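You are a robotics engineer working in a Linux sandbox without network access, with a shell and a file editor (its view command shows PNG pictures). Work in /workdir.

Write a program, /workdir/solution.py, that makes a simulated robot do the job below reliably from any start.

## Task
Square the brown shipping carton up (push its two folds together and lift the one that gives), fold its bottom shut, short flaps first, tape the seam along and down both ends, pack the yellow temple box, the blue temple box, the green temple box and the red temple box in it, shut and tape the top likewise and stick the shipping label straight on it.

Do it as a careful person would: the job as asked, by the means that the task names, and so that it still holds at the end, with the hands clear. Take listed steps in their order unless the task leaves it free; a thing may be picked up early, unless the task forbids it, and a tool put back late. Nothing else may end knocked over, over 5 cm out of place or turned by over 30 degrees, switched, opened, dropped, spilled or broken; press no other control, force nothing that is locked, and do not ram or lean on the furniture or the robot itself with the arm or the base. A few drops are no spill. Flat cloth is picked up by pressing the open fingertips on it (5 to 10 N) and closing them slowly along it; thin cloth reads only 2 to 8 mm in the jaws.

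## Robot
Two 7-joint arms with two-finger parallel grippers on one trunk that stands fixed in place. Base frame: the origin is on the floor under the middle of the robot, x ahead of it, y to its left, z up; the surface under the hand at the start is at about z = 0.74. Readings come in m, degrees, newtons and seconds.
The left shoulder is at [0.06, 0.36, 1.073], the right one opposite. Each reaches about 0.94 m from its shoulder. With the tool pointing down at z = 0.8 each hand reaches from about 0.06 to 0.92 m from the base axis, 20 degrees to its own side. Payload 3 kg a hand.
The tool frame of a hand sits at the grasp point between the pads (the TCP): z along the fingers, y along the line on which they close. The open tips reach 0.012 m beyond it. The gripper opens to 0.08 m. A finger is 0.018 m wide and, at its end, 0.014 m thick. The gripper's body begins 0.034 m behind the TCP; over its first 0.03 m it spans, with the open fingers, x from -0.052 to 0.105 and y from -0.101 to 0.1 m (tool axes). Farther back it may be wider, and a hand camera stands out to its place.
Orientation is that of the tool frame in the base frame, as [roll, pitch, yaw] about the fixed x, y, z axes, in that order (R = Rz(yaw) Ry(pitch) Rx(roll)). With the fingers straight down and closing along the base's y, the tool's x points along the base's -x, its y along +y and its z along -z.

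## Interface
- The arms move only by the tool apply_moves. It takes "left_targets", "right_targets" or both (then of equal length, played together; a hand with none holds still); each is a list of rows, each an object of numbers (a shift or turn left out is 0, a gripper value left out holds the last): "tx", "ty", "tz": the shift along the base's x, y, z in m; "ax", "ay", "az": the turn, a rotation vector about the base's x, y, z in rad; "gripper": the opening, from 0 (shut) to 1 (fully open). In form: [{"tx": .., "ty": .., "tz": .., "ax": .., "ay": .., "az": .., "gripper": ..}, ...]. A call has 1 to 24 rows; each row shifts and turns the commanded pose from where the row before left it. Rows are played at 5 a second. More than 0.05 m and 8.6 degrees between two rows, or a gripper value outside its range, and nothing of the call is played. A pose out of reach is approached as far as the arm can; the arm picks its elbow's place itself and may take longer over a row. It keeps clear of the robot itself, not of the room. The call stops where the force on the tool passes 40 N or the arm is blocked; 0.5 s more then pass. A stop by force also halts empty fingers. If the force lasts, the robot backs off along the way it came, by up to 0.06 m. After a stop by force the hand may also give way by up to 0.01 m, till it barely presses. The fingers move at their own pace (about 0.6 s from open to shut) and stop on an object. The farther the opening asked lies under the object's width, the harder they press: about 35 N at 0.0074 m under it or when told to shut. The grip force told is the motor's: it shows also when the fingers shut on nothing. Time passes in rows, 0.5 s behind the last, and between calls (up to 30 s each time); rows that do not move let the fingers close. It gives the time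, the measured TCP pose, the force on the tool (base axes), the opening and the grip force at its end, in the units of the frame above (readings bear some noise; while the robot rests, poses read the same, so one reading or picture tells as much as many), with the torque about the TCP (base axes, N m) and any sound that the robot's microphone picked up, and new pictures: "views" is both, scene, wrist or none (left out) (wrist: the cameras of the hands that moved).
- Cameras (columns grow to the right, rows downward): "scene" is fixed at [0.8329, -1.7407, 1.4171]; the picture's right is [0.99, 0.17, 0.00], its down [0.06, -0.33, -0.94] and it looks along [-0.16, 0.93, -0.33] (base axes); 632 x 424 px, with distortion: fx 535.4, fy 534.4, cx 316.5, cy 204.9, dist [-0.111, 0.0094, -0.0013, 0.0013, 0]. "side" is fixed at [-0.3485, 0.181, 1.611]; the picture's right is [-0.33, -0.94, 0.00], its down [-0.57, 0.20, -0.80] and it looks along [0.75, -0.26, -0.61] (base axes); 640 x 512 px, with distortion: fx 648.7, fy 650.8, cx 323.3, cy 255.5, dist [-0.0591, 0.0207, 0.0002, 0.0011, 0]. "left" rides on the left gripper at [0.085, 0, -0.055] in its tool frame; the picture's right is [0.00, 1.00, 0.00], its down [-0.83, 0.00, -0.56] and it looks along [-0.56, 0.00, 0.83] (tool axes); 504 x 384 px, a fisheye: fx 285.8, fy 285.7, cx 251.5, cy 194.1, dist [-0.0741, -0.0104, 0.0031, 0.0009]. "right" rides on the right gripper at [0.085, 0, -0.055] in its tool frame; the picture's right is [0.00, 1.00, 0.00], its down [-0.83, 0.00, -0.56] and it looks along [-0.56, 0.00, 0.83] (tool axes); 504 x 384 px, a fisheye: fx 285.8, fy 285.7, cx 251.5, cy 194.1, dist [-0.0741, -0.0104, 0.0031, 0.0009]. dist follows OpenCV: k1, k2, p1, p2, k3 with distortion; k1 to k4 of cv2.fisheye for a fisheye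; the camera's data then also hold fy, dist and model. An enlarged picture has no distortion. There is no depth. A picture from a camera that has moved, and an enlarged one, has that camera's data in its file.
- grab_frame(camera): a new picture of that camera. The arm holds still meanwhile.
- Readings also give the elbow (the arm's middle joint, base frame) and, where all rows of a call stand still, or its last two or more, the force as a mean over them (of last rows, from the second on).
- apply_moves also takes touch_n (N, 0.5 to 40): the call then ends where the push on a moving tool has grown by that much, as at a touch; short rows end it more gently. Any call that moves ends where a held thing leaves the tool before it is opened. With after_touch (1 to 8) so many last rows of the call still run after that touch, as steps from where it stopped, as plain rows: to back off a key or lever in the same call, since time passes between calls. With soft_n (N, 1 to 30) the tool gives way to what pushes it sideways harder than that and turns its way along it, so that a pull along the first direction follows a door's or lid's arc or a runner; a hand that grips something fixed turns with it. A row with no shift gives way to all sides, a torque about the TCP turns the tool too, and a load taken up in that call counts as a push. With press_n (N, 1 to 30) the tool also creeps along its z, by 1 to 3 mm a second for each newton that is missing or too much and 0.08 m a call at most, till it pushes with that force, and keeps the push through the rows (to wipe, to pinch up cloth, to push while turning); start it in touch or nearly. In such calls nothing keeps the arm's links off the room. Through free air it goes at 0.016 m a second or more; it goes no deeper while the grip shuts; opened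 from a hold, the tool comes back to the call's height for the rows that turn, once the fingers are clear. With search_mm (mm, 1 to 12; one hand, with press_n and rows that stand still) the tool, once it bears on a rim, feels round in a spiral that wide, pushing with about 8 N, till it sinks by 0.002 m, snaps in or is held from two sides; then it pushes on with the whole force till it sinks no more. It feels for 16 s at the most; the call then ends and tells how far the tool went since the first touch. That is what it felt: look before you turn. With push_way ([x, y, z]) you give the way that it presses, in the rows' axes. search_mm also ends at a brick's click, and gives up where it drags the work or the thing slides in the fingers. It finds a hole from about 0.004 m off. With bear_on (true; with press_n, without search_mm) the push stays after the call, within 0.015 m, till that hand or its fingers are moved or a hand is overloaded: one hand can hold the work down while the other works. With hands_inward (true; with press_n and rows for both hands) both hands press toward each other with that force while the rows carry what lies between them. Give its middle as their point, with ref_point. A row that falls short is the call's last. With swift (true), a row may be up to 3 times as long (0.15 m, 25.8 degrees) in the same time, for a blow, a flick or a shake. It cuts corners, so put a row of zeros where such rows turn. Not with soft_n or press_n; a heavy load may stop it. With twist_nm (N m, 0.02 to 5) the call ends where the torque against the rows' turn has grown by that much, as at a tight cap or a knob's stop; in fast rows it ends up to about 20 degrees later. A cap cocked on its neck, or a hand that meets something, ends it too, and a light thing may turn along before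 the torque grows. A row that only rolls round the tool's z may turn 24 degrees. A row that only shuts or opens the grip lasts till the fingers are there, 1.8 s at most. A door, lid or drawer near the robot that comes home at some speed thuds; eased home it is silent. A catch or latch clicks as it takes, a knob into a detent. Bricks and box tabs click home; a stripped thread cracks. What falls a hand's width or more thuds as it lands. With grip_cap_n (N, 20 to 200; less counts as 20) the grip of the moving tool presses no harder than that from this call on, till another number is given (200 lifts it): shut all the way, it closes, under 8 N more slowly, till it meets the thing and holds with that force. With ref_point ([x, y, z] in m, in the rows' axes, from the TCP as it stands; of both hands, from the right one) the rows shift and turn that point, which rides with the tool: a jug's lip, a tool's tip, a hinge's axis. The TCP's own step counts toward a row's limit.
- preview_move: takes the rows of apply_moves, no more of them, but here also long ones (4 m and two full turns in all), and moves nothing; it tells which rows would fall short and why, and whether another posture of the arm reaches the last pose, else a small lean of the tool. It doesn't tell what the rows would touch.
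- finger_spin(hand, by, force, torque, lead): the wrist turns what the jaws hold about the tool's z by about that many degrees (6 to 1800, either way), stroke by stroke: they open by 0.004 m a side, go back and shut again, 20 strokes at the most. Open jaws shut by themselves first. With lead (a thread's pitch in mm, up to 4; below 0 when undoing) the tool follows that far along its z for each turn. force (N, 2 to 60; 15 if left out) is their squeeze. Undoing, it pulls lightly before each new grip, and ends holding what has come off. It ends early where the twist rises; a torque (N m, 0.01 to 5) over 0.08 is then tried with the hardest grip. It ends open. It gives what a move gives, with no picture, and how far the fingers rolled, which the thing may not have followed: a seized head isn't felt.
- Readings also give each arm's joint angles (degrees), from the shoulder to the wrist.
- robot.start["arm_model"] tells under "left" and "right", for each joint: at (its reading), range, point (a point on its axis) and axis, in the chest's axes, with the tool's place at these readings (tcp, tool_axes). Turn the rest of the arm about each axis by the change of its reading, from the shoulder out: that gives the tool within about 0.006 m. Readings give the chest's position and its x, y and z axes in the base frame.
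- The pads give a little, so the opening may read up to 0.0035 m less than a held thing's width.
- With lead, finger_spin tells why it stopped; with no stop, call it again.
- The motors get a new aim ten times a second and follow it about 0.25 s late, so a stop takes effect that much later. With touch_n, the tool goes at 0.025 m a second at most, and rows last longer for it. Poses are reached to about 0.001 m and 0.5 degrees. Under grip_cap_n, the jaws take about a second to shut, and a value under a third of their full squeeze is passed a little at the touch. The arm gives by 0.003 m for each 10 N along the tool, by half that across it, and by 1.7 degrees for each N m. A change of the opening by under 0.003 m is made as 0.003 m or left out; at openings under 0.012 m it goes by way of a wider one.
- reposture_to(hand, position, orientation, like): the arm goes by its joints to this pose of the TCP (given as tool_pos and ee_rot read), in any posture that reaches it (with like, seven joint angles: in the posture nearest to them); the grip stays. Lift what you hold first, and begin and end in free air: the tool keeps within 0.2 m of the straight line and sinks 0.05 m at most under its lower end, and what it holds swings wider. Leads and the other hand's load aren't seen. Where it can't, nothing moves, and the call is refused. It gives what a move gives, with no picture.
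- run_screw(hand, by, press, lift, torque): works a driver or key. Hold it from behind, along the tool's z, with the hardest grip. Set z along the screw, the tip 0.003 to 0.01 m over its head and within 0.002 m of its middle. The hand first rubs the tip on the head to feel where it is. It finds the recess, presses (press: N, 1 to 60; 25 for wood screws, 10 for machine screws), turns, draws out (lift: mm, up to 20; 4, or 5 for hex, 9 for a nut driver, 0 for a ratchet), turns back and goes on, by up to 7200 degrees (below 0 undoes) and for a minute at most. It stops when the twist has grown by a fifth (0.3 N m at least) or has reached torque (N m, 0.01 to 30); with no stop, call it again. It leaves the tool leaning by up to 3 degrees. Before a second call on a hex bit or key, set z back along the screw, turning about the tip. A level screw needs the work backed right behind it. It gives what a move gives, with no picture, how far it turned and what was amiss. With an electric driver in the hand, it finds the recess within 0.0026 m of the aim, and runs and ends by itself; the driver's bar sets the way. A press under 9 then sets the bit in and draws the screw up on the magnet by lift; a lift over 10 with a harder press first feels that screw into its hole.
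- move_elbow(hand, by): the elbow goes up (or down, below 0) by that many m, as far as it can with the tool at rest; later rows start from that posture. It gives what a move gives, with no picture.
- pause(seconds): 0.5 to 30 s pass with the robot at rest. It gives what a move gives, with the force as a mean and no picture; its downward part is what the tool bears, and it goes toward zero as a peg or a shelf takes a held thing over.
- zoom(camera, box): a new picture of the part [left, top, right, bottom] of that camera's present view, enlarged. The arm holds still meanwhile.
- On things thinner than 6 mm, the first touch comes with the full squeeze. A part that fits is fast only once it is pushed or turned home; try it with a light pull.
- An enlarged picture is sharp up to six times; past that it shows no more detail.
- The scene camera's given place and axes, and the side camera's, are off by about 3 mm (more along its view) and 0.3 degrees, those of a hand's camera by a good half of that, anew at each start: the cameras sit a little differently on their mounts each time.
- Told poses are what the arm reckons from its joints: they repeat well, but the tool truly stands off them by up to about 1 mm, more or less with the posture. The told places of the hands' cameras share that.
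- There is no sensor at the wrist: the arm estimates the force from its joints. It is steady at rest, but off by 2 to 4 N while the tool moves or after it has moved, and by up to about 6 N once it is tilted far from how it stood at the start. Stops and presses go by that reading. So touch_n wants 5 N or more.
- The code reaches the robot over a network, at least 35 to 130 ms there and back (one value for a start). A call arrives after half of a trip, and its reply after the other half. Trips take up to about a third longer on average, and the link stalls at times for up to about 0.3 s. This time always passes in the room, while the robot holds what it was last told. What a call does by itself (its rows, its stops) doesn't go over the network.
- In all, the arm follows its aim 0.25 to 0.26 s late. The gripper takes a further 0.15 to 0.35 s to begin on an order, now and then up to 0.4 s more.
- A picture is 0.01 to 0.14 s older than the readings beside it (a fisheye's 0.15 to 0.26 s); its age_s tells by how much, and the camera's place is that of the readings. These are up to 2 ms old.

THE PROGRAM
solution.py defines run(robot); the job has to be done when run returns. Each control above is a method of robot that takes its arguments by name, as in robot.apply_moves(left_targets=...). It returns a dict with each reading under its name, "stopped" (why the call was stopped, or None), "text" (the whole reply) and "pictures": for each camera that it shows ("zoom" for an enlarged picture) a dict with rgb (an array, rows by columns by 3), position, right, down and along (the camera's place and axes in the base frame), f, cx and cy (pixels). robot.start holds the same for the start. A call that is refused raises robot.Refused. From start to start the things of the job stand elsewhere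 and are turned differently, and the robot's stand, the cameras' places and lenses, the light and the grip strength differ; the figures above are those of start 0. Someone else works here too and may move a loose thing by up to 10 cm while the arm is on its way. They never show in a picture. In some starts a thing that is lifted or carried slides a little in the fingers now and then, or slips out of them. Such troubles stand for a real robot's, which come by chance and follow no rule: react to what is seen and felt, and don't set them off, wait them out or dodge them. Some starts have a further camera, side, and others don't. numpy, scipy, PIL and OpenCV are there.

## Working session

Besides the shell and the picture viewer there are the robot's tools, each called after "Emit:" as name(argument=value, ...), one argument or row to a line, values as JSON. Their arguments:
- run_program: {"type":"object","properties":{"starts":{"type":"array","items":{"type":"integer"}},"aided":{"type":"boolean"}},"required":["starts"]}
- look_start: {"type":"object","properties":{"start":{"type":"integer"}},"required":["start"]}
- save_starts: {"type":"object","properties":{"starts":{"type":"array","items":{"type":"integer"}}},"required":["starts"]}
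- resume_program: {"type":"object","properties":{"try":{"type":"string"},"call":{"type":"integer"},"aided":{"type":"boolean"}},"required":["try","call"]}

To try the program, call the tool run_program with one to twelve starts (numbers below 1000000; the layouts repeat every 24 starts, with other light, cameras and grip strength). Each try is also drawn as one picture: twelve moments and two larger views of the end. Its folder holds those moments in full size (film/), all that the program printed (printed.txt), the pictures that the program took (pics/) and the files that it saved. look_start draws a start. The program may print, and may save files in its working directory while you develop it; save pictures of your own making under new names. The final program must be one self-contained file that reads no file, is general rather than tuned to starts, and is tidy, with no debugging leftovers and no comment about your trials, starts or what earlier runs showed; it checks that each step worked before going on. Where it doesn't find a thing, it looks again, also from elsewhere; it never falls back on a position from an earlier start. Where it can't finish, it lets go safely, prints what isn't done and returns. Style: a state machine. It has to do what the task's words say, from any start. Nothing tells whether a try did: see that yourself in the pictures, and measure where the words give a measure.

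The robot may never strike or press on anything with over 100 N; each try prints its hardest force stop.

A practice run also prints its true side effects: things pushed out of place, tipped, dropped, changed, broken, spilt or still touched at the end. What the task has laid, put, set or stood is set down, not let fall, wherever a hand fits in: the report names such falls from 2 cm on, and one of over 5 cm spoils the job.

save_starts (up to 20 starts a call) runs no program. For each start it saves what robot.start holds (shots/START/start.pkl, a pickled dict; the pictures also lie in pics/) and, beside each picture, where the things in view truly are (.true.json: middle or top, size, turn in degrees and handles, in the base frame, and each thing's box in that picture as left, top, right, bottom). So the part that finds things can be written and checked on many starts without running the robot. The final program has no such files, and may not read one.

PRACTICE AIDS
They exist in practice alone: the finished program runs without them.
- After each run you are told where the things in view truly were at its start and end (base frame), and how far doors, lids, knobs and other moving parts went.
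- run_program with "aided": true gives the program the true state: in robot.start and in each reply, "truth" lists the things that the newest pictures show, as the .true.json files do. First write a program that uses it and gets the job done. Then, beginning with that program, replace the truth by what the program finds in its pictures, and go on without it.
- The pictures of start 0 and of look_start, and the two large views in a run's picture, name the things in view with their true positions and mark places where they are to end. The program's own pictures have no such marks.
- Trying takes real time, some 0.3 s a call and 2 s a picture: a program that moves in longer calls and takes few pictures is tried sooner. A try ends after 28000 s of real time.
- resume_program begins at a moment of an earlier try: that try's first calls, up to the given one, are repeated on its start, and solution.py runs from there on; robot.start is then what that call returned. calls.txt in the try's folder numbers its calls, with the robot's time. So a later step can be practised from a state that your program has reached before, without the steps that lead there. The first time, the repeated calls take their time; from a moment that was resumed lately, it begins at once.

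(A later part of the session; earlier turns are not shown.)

```bash
cd /workdir && ls runs | grep '^116' && ls runs/116_start238 && cat dev/mos.py && cmp solution.py <(cat solution.py) && wc -l solution.py && ls hist | tail -5
```

```text
116_start228
116_start229
116_start230
116_start231
116_start232
116_start233
116_start234
116_start235
116_start236
116_start237
116_start238
116_start239
calls.txt
film
film.png
pics
printed.txt
solution.py
import sys, cv2, numpy as np
def mos(files, out, cols=3, w=632):
    ims=[]
    for f in files:
        im=cv2.imread(f)
        if im is None: im=np.zeros((100,100,3),np.uint8)
        s=w/im.shape[1]
        im=cv2.resize(im,None,fx=s,fy=s,interpolation=cv2.INTER_AREA if s<1 else cv2.INTER_CUBIC)
        cv2.putText(im,'/'.join(f.split('/')[-3:]),(3,14),0,0.45,(0,255,255),1)
        ims.append(im)
    h=max(i.shape[0] for i in ims)
    rows=(len(ims)+cols-1)//cols
    M=np.zeros((rows*h,cols*w+2,3),np.uint8)
    for k,i in enumerate(ims):
        M[(k//cols)*h:(k//cols)*h+i.shape[0],(k%cols)*w:(k%cols)*w+i.shape[1]]=i
    cv2.imwrite(out,M)
if __name__=='__main__':
    mos(sys.argv[4:],sys.argv[1],int(sys.argv[2]),int(sys.argv[3]))
2133 solution.py
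src_098
src_105
src_107
src_108
src_116
```

View /workdir/runs/116_start238/film.png

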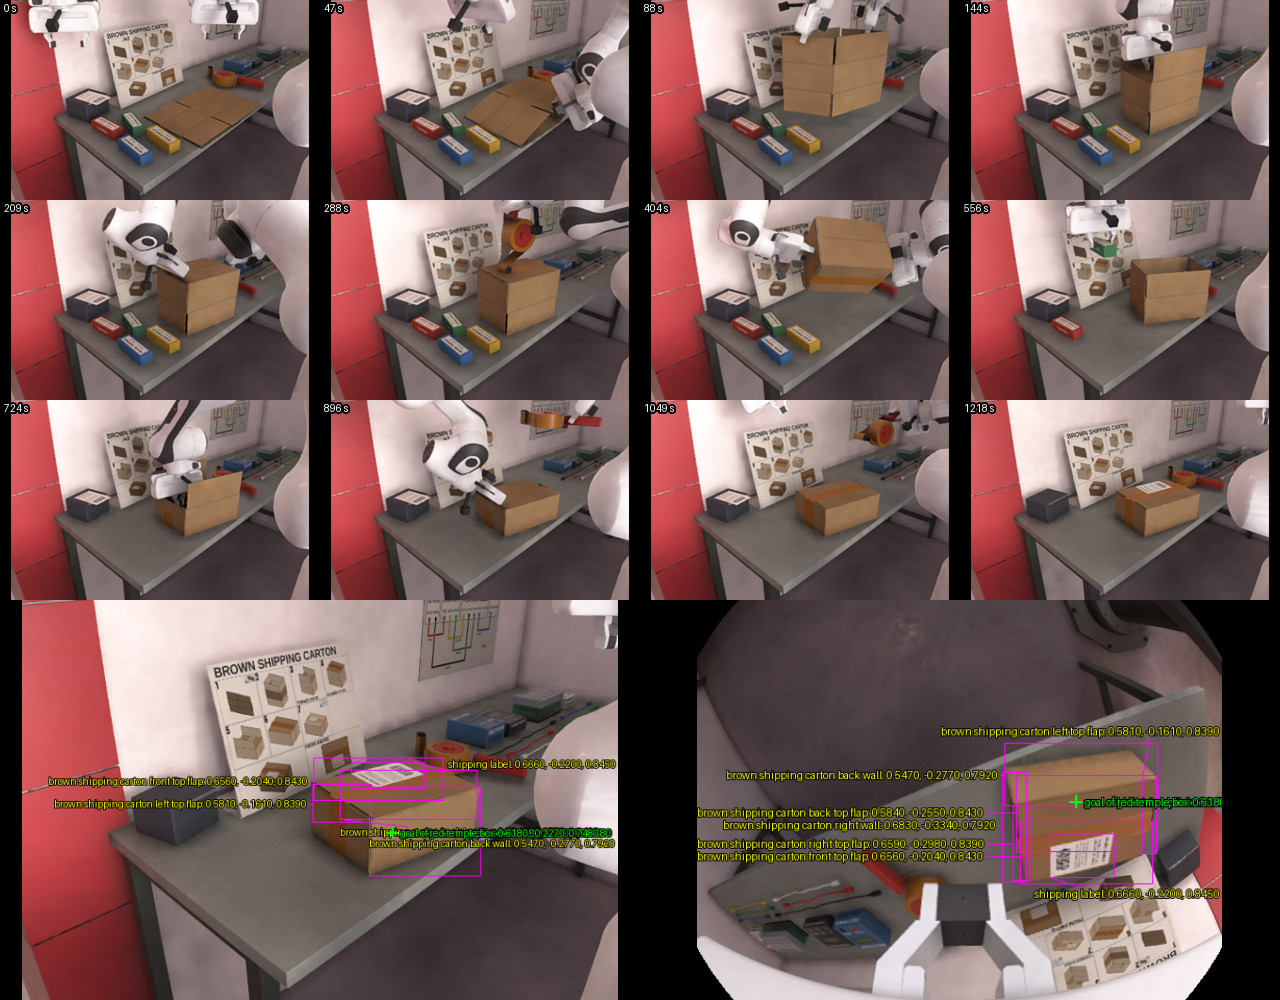

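```bash
cd /workdir && cat runs/116_start230/printed.txt; echo ------; cat runs/116_start238/printed.txt; ls runs/116_start238/film; grep -n "keeps moving" -B45 -A25 src/70_pack.py
```

```text
pick_box: the red box keeps moving
pick_box: the red box keeps moving
pick_box: the red box keeps moving
pick_box: the red box keeps moving
pick_box: the red box keeps moving
pick_box: the red box keeps moving
The carton is packed, taped and labelled.
------
tape_seam: the roller finds no firm board
tape_seam: the roller finds no firm board
The carton is packed, taped and labelled.
00_0s.png
01_47s.png
02_88s.png
03_144s.png
04_209s.png
05_288s.png
06_404s.png
07_556s.png
08_724s.png
09_896s.png
10_1049s.png
11_1218s.png
120-                                                        ((-0.25, 0.05), (-0.1, 0.17), (0.15, 0), (-0.1, -0.05))]
121-        for place, distance in places:
122-            view = looking_at(place, distance, aim(bearing(place - SHOULDER["right"]), -5))
123-            self.swing_to(within_reach("right", view), jaws={"right": STROKE})
124-            self.boxes[colour] = box_block(on_table(*place[:2], 0))
125-            if colour in self.see_boxes(0.26):
126-                return
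127-        raise Trouble(f"the {colour} box can't be seen")
128-
129-    def room_for(self, colour, grip):
130-        """How freely the hand stands at a grip on a box."""
131-        others = self.obstacles(but=colour) + self.carton.boards()
132-        skin = hand_skin(2 * self.boxes[colour].high[1] + 0.012)
133-        if slack("right", grip.moved(Z * 0.1)) < 0.01 or abs(wrist_spin(grip)) > 150:
134-            return -1.0
135-        return min(clearance(grip.moved(Z * z)(skin), others) for z in (0, 0.04))
136-
137-    def best_grip(self, colour):
138-        """The grip for packing a box; failing that, the freest one. Also whether it is the former."""
139-        block = self.boxes[colour]
140-
141-        def worth(grip):
142-            return min(self.room_for(colour, grip), 0.012) - 1e-5 * abs(wrist_spin(grip))
143-
144-        grip = max((box_grip(block, end) for end in (0, 180)), key=worth)
145-        if worth(grip) > 0.002:
146-            return grip, True
147-        return max((box_grip(block, end, offset, pitch) for offset in (0, -0.015, 0.015, -0.03, 0.03, -0.04, 0.04)
148-                    for pitch in (0, -20, 20) for end in (0, 180)), key=worth), False
149-
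150-    def pick_box(self):
151-        """Find the next box, look again from right above it, grip it and lift it."""
152-        arms, colour = self.arms, self.next_colour()
153-        self.look_for_box(colour)
154-        for tries_left in (2, 1, 0):
155-            planned, above = self.boxes[colour].pose, self.best_grip(colour)[0].moved(Z * 0.1)
156-            if clearance(above(hand_skin(STROKE)), self.carton.boards()) < 0.006 or slack("right", above) < 0:
157-                return "draw_box"
158-            self.swing_to(above)
159-            hidden = colour not in self.see_boxes(0.18)
160-            if hidden:
161-                self.look_for_box(colour)
162-            grip, final = self.best_grip(colour)
163-            still = np.linalg.norm(self.boxes[colour].pose.p - planned.p) < 0.012
164-            aligned = not hidden and (grip.R * arms.target["right"].R).sum() > 2.7
165:            require(still or tries_left, f"the {colour} box keeps moving")
166-            if still and (aligned or hidden):
167-                break
168-        if not aligned:
169-            self.swing_to(grip.moved(Z * 0.1))
170-        block = self.boxes[colour]
171-        arms.move(right=grip.moved(Z * 0.03), jaws={"right": 2 * block.high[1] + 0.012}, step=0.025, rest=1)
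172-        require(not arms.move(right=grip, step=0.005, touch_n=9), f"a finger meets something at the {colour} box")
173-        arms.grip(right=0)
174-        out = out_from_under(self.label, block)
175-        arms.move(right=[grip.moved(Z * 0.012 + out), grip.moved(Z * 0.05 + out)], step=0.015)
176-        require(abs(arms.opening("right") - 2 * block.high[1]) < 0.006, f"the {colour} box is not in the jaws")
177-        self.held = Block(grip.inverse() @ block.pose, block.low, block.high)
178-        return "place_box" if final else "shift_box"
179-
180-    def draw_box(self):
181-        """Draw a box that lies too far off or too near the carton into the open, with the fingertips on its top."""
182-        arms, colour = self.arms, self.next_colour()
183-        block, others = self.boxes[colour], self.obstacles(but=colour) + self.carton.boards()
184-
185-        def room(hand):
186-            return min(clearance(hand(hand_skin(0)), others), slack("right", hand.moved(Z * 0.1)),
187-                       0.001 * (130 - abs(wrist_spin(hand))), 0.015)
188-
189-        def gain(shift):
190-            there = Block(block.pose.moved(shift), block.low, block.high)
```

```bash
cd /workdir && python3 dev/mos.py dev/m.png 4 480 $(for s in $(seq 228 239); do ls runs/116_start$s/film/11_*; done); grep -n "" runs/116_start230/calls.txt | wc -l; ls runs/116_start230/pics | wc -l; sed -n 1,118p src/70_pack.py
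```

```text
632
264

    # ---- turning over

    def clamping(self, axis, turn, tilt, gap=None):
        """Both hands at the carton's end walls, on an axis through them. The left one's open
        fingers turn the carton, which spins on a corner of the right one's fingertips."""
        edge, out = HEEL if tilt > 0 else TOE, END + (self.gap if gap is None else gap)
        return (axis.at(0, 0, 0, rot(X, turn)).at(-out, 0, edge[0], rot(Z, self.skew) @ aim(180, tilt - 90), edge),
                axis.at(out, 0, 0, rot(X, 35) @ aim(180, 48) @ rot(X, 6), TOE + Y * FINGER))

    def clamp(self, axis, turn, tilt):
        """Bring both hands into their postures over the carton's ends, and close in on the end
        walls till they hold firmly and both left fingers bear alike."""
        arms, along, upright = self.arms, axis.R[:, 0], self.carton.upright
        self.gap, self.skew = -0.001, (self.carton.shear - 90) * cos(turn)
        left, right = self.clamping(axis.moved(Z * (0.17 if upright else 0.12)), turn, tilt, 0.045 if upright else 0.03)
        if not upright:
            arms.fly(left=Pose(left.p + Z * 0.08 - along * 0.05, aim(axis.yaw + 60, 10)))
        arms.fly(left=arms.target["left"], jaws={"left": STROKE, "right": 0},
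                 right=Pose(right.p + Z * 0.08 + along * 0.05, aim(axis.yaw + 150, 10)))
        arms.reposture("right", right, (-45, 40, 35, 98, 35, 72, -162))
        arms.reposture("left", left, (45, 35, -10, 100, 70, 35, -100) if upright else (45, 18, 0, 118, 88, 8, 85))

        def load():
            return vec((arms.force("right") - arms.force("left")) @ along / 2, arms.now["left_moment"][2] * cos(turn))

        left, right = self.clamping(axis, turn, tilt, 0.012)
        arms.move(left=left, right=right, step=0.025, rest=1)
        free = load()
        for _ in range(14):
            left, right = self.clamping(axis, turn, tilt)
            arms.move(left=left, right=right, step=0.004)
            squeeze, twist = load() - free
            if squeeze > 14 and abs(twist) < 0.25:
                self.clamped = True
                return
            self.gap -= 0.001 * (squeeze <= 14)
            self.skew += 2 * twist * (squeeze > 4 and abs(twist) > 0.2)
        raise Trouble("the carton is not between the hands")

    def carry(self, *stations):
        """Lead the clamped carton through stations: its axis, its turn and the left hand's tilt."""
        path = []
        for (a, *before), (b, *after) in zip(stations, stations[1:]):
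            angles = np.subtract(after, before)
            turn = np.degrees(np.linalg.norm(turn_between(a, b))) + np.hypot(*angles)
            count = int(max(np.linalg.norm(b.p - a.p) / 0.014, turn / 5)) + 1
            path += [self.clamping(between(a, b, i / count), *(before + angles * i / count))
                     for i in range(1, count + 1)]
        left, right = map(list, zip(*path))
        self.arms.move(left=left, right=right)

    def unclamp(self, drop):
        """Lower the carton till it stands, and draw the hands back from it."""
        arms, self.clamped = self.arms, False
        arms.move(**{hand: pose.moved(-Z * drop) for hand, pose in arms.target.items()}, step=0.004, touch_n=10)
        left, right = arms.target["left"], arms.target["right"]
        along = unit((right.p - left.p) * (1, 1, 0))
        for out, up, step in ((0.025, 0.005, 0.005), (0.05, 0.17, 0.04)):
            arms.fly(left=left.moved(Z * up - along * out), right=right.moved(Z * up + along * out), step=step)

    def packing_pose(self):
        """A place for the carton with room for both hands beside it, and for one at each box."""
        start, others = self.table.local(self.work_poses()[0].p)[0], self.obstacles()
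        middles, skins = [block.pose.p for block in self.boxes.values()], (hand_skin(STROKE), hand_skin(0))

        def room(pose):
            hands = self.clamping(pose.at(0, 0, AXIS), 180, -44, 0.015)
            return min(0.01, clearance(middles, Carton(pose, True).boards()) - 0.112, slack("left", hands[0]) - 0.015,
                       *[clearance(hand(skin), others) for hand, skin in zip(hands, skins)])

        return max((self.table.at(start + shift, 0.13, 0, rot(Z, yaw))
                    for shift in np.arange(0.06, 0.17, 0.015) for yaw in (-40, -45, -34, -50)), key=room)

    def turn_over(self):
        """Lift the carton between both hands, roll it over and set it on its taped bottom."""
        self.review_boxes()
        carton, goal = self.see_carton(flaps=SHUT), self.packing_pose()
        first, last = carton.pose.at(0, 0, carton.top - AXIS), goal.at(0, 0, AXIS)
        aloft = self.work_poses()[0].at(0.02, -0.005, 0.22, rot(Z, -25) @ rot(Y, 10))
        self.clamp(first, 0, 45)
        rolling = [(aloft, turn, np.interp(turn, (0, 60, 120, 180), (45, 14, 6, -22))) for turn in range(0, 181, 20)]
        self.carry((first, 0, 45), (first.moved(Z * 0.05), 0, 45), *rolling,
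                   (last.moved(Z * 0.06), 180, -44), (last.moved(Z * 0.01), 180, -44))
        self.unclamp(0.011)
        self.carton = Carton(goal, True, 180 - carton.shear, (1.3,) * 4)
        self.see_carton(flaps=UNBENT)
        self.park("left", "right")
        return "check_packing"

    # ---- packing

    def swing_to(self, goal, **options):
        """Lead the right hand, fingers down, to a goal; it turns the way that its wrist allows."""
        start = self.arms.target["right"]
        middle = (start.p + goal.p) / 2
        yaw = bearing(middle - SHOULDER["right"]) + 45 + (wrist_spin(start) + wrist_spin(goal)) / 2
        detour = np.degrees(np.linalg.norm(turn_between(start, goal))) > 90
        self.arms.fly(right=[Pose(middle, aim(yaw))] * int(detour) + [goal], turn=8, rest=1, **options)

    def next_colour(self):
        return next(colour for colour in PACKING_ORDER if colour in self.boxes)

    def see_boxes(self, reach):
        """Measure the boxes on the table that the open right hand sees. It gives their colours."""
        shot = self.arms.shot("right", BODY_ROW)
        shot.hiding += corners_of(hand_blocks(self.arms.pose("right"), STROKE - 0.006)[4:])
        shot.hiding.append(self.label((CORNERS - 0.5) * (LABEL + 0.008)))
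        found = {colour: find_box(shot, colour, block.pose, reach) for colour, block in self.boxes.items()}
        farthest = {self.next_colour(): reach * 1.5}
        found = {colour: block for colour, block in found.items()
                 if block and np.linalg.norm(block.pose.p - self.boxes[colour].pose.p) < farthest.get(colour, 0.13)}
        self.boxes.update(found)
        return list(found)

    def look_for_box(self, colour):
        """Look where the box was, and then over the table."""
        middle = self.carton.pose.p
```

View /workdir/dev/m.png

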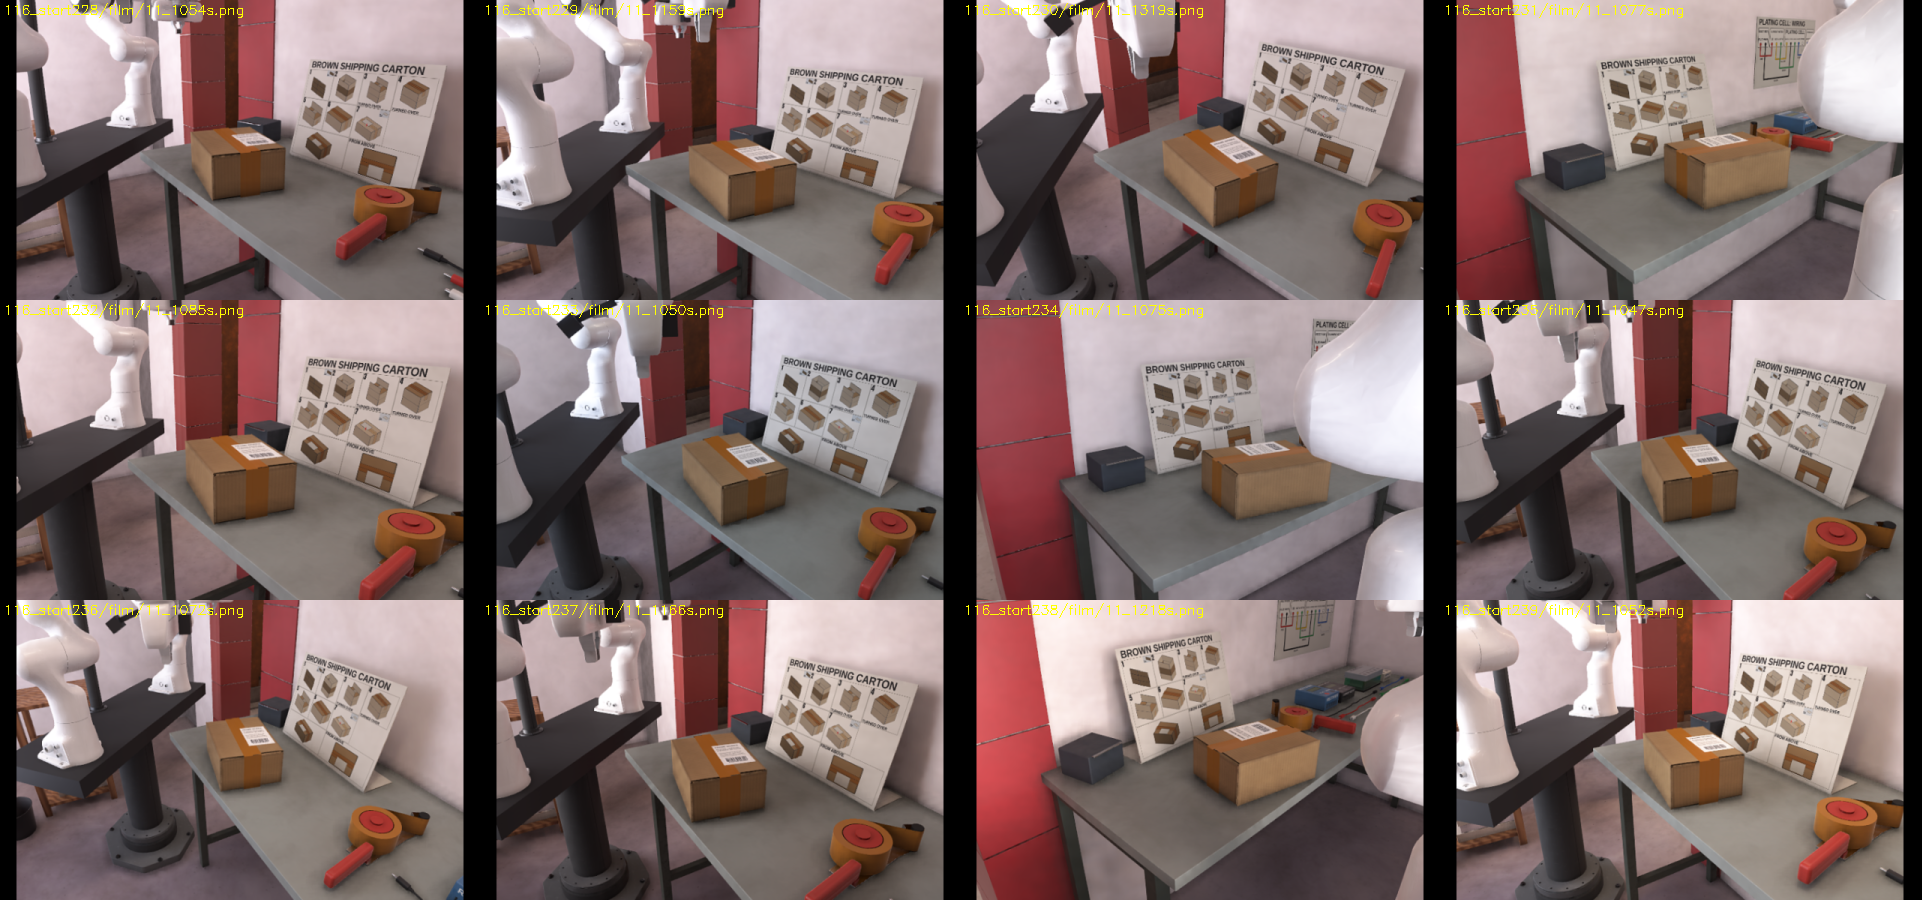

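```bash
cd /workdir && ls runs/116_start230/pics | grep png | tr '\n' ' '; echo; sed -n 330,470p runs/116_start230/calls.txt | cut -c1-110 | awk '{printf "%s | ", $0} NR%2==0{print ""}'
```

```text
000_left.png 000_right.png 000_scene.png 000_side.png 002_right.png 003_left.png 006_left.png 007_right.png 023_left.png 024_right.png 044_left.png 045_right.png 048_left.png 062_left.png 064_right.png 079_left.png 080_right.png 091_left.png 092_right.png 109_right.png 112_right.png 119_right.png 121_right.png 126_right.png 134_right.png 179_right.png 197_right.png 208_left.png 209_right.png 211_left.png 213_left.png 214_right.png 236_left.png 237_right.png 242_right.png 244_right.png 246_right.png 254_right.png 270_right.png 272_right.png 274_right.png 282_right.png 298_right.png 300_right.png 302_right.png 310_right.png 326_right.png 328_right.png 330_right.png 332_right.png 334_right.png 336_right.png 338_right.png 341_right.png 345_right.png 347_right.png 349_right.png 351_right.png 353_right.png 355_right.png 358_right.png 360_right.png 364_right.png 366_right.png 368_right.png 370_right.png 372_right.png 375_right.png 377_right.png 379_right.png 383_right.png 385_right.png 387_right.png 389_right.png 391_right.png 394_right.png 396_right.png 398_right.png 402_right.png 404_right.png 406_right.png 408_right.png 410_right.png 413_right.png 415_right.png 417_right.png 421_right.png 423_right.png 425_right.png 427_right.png 429_right.png 431_right.png 433_right.png 436_right.png 440_right.png 442_right.png 444_right.png 446_right.png 448_right.png 450_right.png 452_right.png 454_right.png 468_right.png 470_right.png 472_right.png 479_right.png 489_right.png 491_left.png 492_right.png 510_left.png 511_right.png 522_left.png 523_right.png 533_left.png 534_right.png 548_right.png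 550_right.png 552_right.png 556_right.png 564_right.png 605_right.png 624_right.png 633_left.png 634_right.png 636_right.png 642_right.png 645_left.png 646_right.png 649_right.png 664_left.png 675_right.png 690_right.png 
330 681.2 s grab_frame | 331 685.1 s apply_moves | 
332 685.2 s grab_frame | 333 687.6 s apply_moves | 
334 691.4 s reposture_to | 335 694.0 s apply_moves | 
336 694.1 s grab_frame | 337 701.7 s apply_moves | 
338 701.8 s grab_frame | 339 705.7 s apply_moves | 
340 705.8 s grab_frame | 341 708.6 s apply_moves | 
342 708.8 s grab_frame | 343 711.1 s apply_moves | 
344 711.2 s grab_frame | 345 715.6 s apply_moves | 
346 715.7 s grab_frame | 347 718.8 s apply_moves | 
348 718.9 s grab_frame | 349 723.1 s apply_moves | 
350 723.2 s grab_frame | 351 725.8 s apply_moves | 
352 729.0 s reposture_to | 353 731.7 s apply_moves | 
354 731.8 s grab_frame | 355 739.6 s apply_moves | 
356 739.7 s grab_frame | 357 743.9 s apply_moves | 
358 744.0 s grab_frame | 359 747.0 s apply_moves | 
360 747.1 s grab_frame | 361 749.3 s apply_moves | 
362 749.4 s grab_frame | 363 754.0 s apply_moves | 
364 754.0 s grab_frame | 365 756.6 s apply_moves | 
366 756.7 s grab_frame | 367 760.8 s apply_moves | 
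368 760.9 s grab_frame | 369 763.6 s apply_moves | 
370 766.8 s reposture_to | 371 769.5 s apply_moves | 
372 769.6 s grab_frame | 373 777.4 s apply_moves | 
374 777.5 s grab_frame | 375 780.9 s apply_moves | 
376 781.0 s grab_frame | 377 784.2 s apply_moves | 
378 784.3 s grab_frame | 379 786.3 s apply_moves | 
380 786.4 s grab_frame | 381 790.6 s apply_moves | 
382 790.6 s grab_frame | 383 793.5 s apply_moves | 
384 793.6 s grab_frame | 385 797.5 s apply_moves | 
386 797.6 s grab_frame | 387 800.3 s apply_moves | 
388 803.6 s reposture_to | 389 806.4 s apply_moves | 
390 806.5 s grab_frame | 391 814.3 s apply_moves | 
392 814.4 s grab_frame | 393 817.5 s apply_moves | 
394 817.6 s grab_frame | 395 821.2 s apply_moves | 
396 821.3 s grab_frame | 397 823.3 s apply_moves | 
398 823.4 s grab_frame | 399 828.6 s apply_moves | 
400 828.7 s grab_frame | 401 831.2 s apply_moves | 
402 831.3 s grab_frame | 403 835.3 s apply_moves | 
404 835.4 s grab_frame | 405 837.6 s apply_moves | 
406 839.4 s apply_moves | 407 841.1 s apply_moves | 
408 842.5 s apply_moves | 409 844.1 s apply_moves | 
410 845.5 s apply_moves | 411 847.1 s apply_moves | 
412 848.3 s apply_moves | 413 849.3 s apply_moves | 
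414 850.5 s apply_moves | 415 853.7 s apply_moves | 
416 856.4 s reposture_to | 417 856.5 s grab_frame | 
418 860.7 s apply_moves | 419 860.8 s grab_frame | 
420 863.5 s apply_moves | 421 863.6 s grab_frame | 
422 866.4 s apply_moves | 423 868.2 s apply_moves | 
424 870.1 s apply_moves | 425 871.5 s apply_moves | 
426 873.7 s apply_moves | 427 876.9 s apply_moves | 
428 877.0 s grab_frame | 429 880.3 s apply_moves | 
430 885.7 s apply_moves | 431 887.3 s apply_moves | 
432 891.1 s apply_moves | 433 893.4 s apply_moves | 
434 894.6 s apply_moves | 435 896.8 s apply_moves | 
436 898.4 s apply_moves | 437 898.5 s grab_frame | 
438 903.9 s apply_moves | 439 904.0 s grab_frame | 
440 904.1 s grab_frame | 441 908.1 s apply_moves | 
442 910.6 s reposture_to | 443 913.8 s reposture_to | 
444 916.2 s apply_moves | 445 917.6 s apply_moves | 
446 918.4 s apply_moves | 447 919.2 s apply_moves | 
448 920.0 s apply_moves | 449 920.8 s apply_moves | 
450 921.6 s apply_moves | 451 922.4 s apply_moves | 
452 924.9 s apply_moves | 453 925.7 s apply_moves | 
454 927.5 s apply_moves | 455 929.1 s apply_moves | 
456 933.1 s apply_moves | 457 933.2 s grab_frame | 
458 933.3 s grab_frame | 459 939.4 s reposture_to | 
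460 941.6 s reposture_to | 461 944.7 s apply_moves | 
462 946.7 s apply_moves | 463 949.1 s apply_moves | 
464 952.5 s apply_moves | 465 955.7 s apply_moves | 
466 957.3 s apply_moves | 467 958.6 s apply_moves | 
468 961.6 s apply_moves | 469 961.7 s grab_frame | 
470 961.8 s grab_frame | 
```

```bash
cd /workdir && grep -n "def find_box" -A48 src/30_vision.py; cat dev/ld.py
```

```text
256:def find_box(shot, colour, near, reach, postures=BOX_POSTURES):
257-    """The box of this colour on the table, as a block, on whichever face it rests. The search
258-    starts from each patch of the colour, and from the pose `near`."""
259-    plan, results = Plan(shot, near(0, 0, 0.03), reach), []
260-    rims = cv2.dilate((plan.evidence(colour) > 0.2).astype(np.uint8), np.ones((3, 3), np.uint8))
261-    guesses = [on_table(*middle, angle) for middle, angle, length, width in plan.rectangles(rims)
262-               if 0.05 < length < 0.22 and 0.02 < width < 0.12]
263-    if rims.any() and all(np.linalg.norm(guess.p - near.p) > 0.02 for guess in guesses):
264-        guesses.append(near)
265-    for guess in guesses:
266-        view = View(shot, guess(0, 0, 0.02), 0.12)
267-        sights = [(view, view.filled(view.evidence(colour), [box_block(guess, BOX + 0.02).corners()]))]
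268-        for size in postures:
269-            found, score = fit(sights, lambda q: [box_block(on_table(*q), size).corners()],
270-                               (*guess.p[:2], guess.yaw), (0.012, 0.012, 12), pull=30, rounds=12)
271-            block = box_block(on_table(*found), size)
272-            away = np.linalg.norm(block.pose.p - near.p)
273-            least_shown = 0.4 if away < 0.012 else 0.85
274-            if score > 0.55 and view.shown[view.outline([block.corners()]) > 0].mean() > least_shown:
275-                results.append((score + 0.04 * (size is BOX) - 0.5 * away, block))
276-    return max(results, key=lambda result: result[0])[1] if results else None
277-
278-
279-def packed_spans(shot, carton):
280-    """For each box in the carton, from where to where it lies along the seam."""
281-    plan, spans = Plan(shot, carton.pose(0, 0, 0.041), 0.16), {}
282-    place, chroma = carton.pose.local(plan.points), np.dstack([plan.warm, plan.yellowish])
283-    inside = (np.abs(place[..., 0]) < LONG / 2 + 0.01) & (np.abs(place[..., 1]) < SHORT / 2 + 0.01)
284-    chroma -= np.median(chroma[inside], axis=0)
285-    nearest = np.argmin([np.linalg.norm(chroma - tint, axis=-1) for tint in TINTS.values()], axis=0)
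286-    for colour in PACKING_ORDER:
287-        parts = [blob for blob in plan.blobs((nearest == list(TINTS).index(colour)) & inside) if blob.sum() > 40]
288-        if parts and hull_of(parts).sum() * plan.CELL ** 2 > 0.0012:
289-            spans[colour] = np.percentile(place[np.any(parts, axis=0)][:, 0], (3, 97))
290-    return spans
291-
292-
293-def gun_sights(shot, gun):
294-    view = View(shot, gun(0.07, 0, 0), 0.18, 0.003)
295-    return [(view, np.maximum(view.evidence("red"), view.evidence("orange")))]
296-
297-
298-def find_gun(shot, near, reach):
299-    plan = Plan(shot, vec(*near[:2], TABLE_Z + 0.04), reach)
300-    mask = np.maximum(plan.evidence("red"), plan.evidence("orange")) > 0.3
301-    for blob in plan.blobs(cv2.dilate(mask.astype(np.uint8), np.ones((7, 7), np.uint8))):
302-        blob &= mask
303-        orange, red = blob & (plan.hue > 45), blob & (plan.hue < 22)
304-        if min(orange.sum(), red.sum()) * plan.CELL ** 2 < 0.001:
"load the built sources without the dev tail; helpers to load pictures and states"
import glob,json,pickle,sys,os
sys.path.insert(0,'/workdir/dev')
exec(''.join(open(f).read() for f in sorted(glob.glob('/workdir/src/[1-9]*.py'))))
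np.set_printoptions(precision=3,suppress=True,linewidth=200)
def loadpic(f):
    d=json.load(open(f[:-4]+'.json')); d['rgb']=cv2.imread(f)[:,:,::-1].copy(); return d
def loadshot(f,last_row=FINGER_ROW):
    run=os.path.dirname(f); cam=f[:-4].split('_')[-1]; st=sorted(glob.glob(run+'/../st_*.pkl'))[0]
    return Shot(loadpic(f),pickle.load(open(st,'rb'))[3]['white'][cam],[],last_row)
def thaw(x):
    if isinstance(x,tuple) and len(x)==3 and isinstance(x[0],str) and x[0]=='obj':
        o=object.__new__(globals()[x[1]]); o.__dict__.update(thaw(x[2])); return o
    return {k:thaw(v) for k,v in x.items()} if isinstance(x,dict) else [thaw(v) for v in x] if isinstance(x,list) else x
def loadjob(pat):
    n,state,d,ad=pickle.load(open(sorted(glob.glob(pat))[-1],'rb')); j=object.__new__(Job); j.__dict__.update(thaw(d))
    j.arms=object.__new__(Arms); j.arms.__dict__.update(thaw(ad)); return j
```

```bash
cd /workdir && python3 dev/mos.py dev/m.png 4 440 $(for n in 326 328 330 332 334 336 338 341 421 423 425 427; do ls runs/116_start230/pics/${n}_right.png; done); grep -n "BOX_POSTURES\|^BOX" src/*.py
```

```text
src/20_models.py:106:BOX = vec(0.116, 0.042, 0.034)
src/20_models.py:107:BOX_POSTURES = (BOX, BOX[[0, 2, 1]])
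src/30_vision.py:256:def find_box(shot, colour, near, reach, postures=BOX_POSTURES):
```

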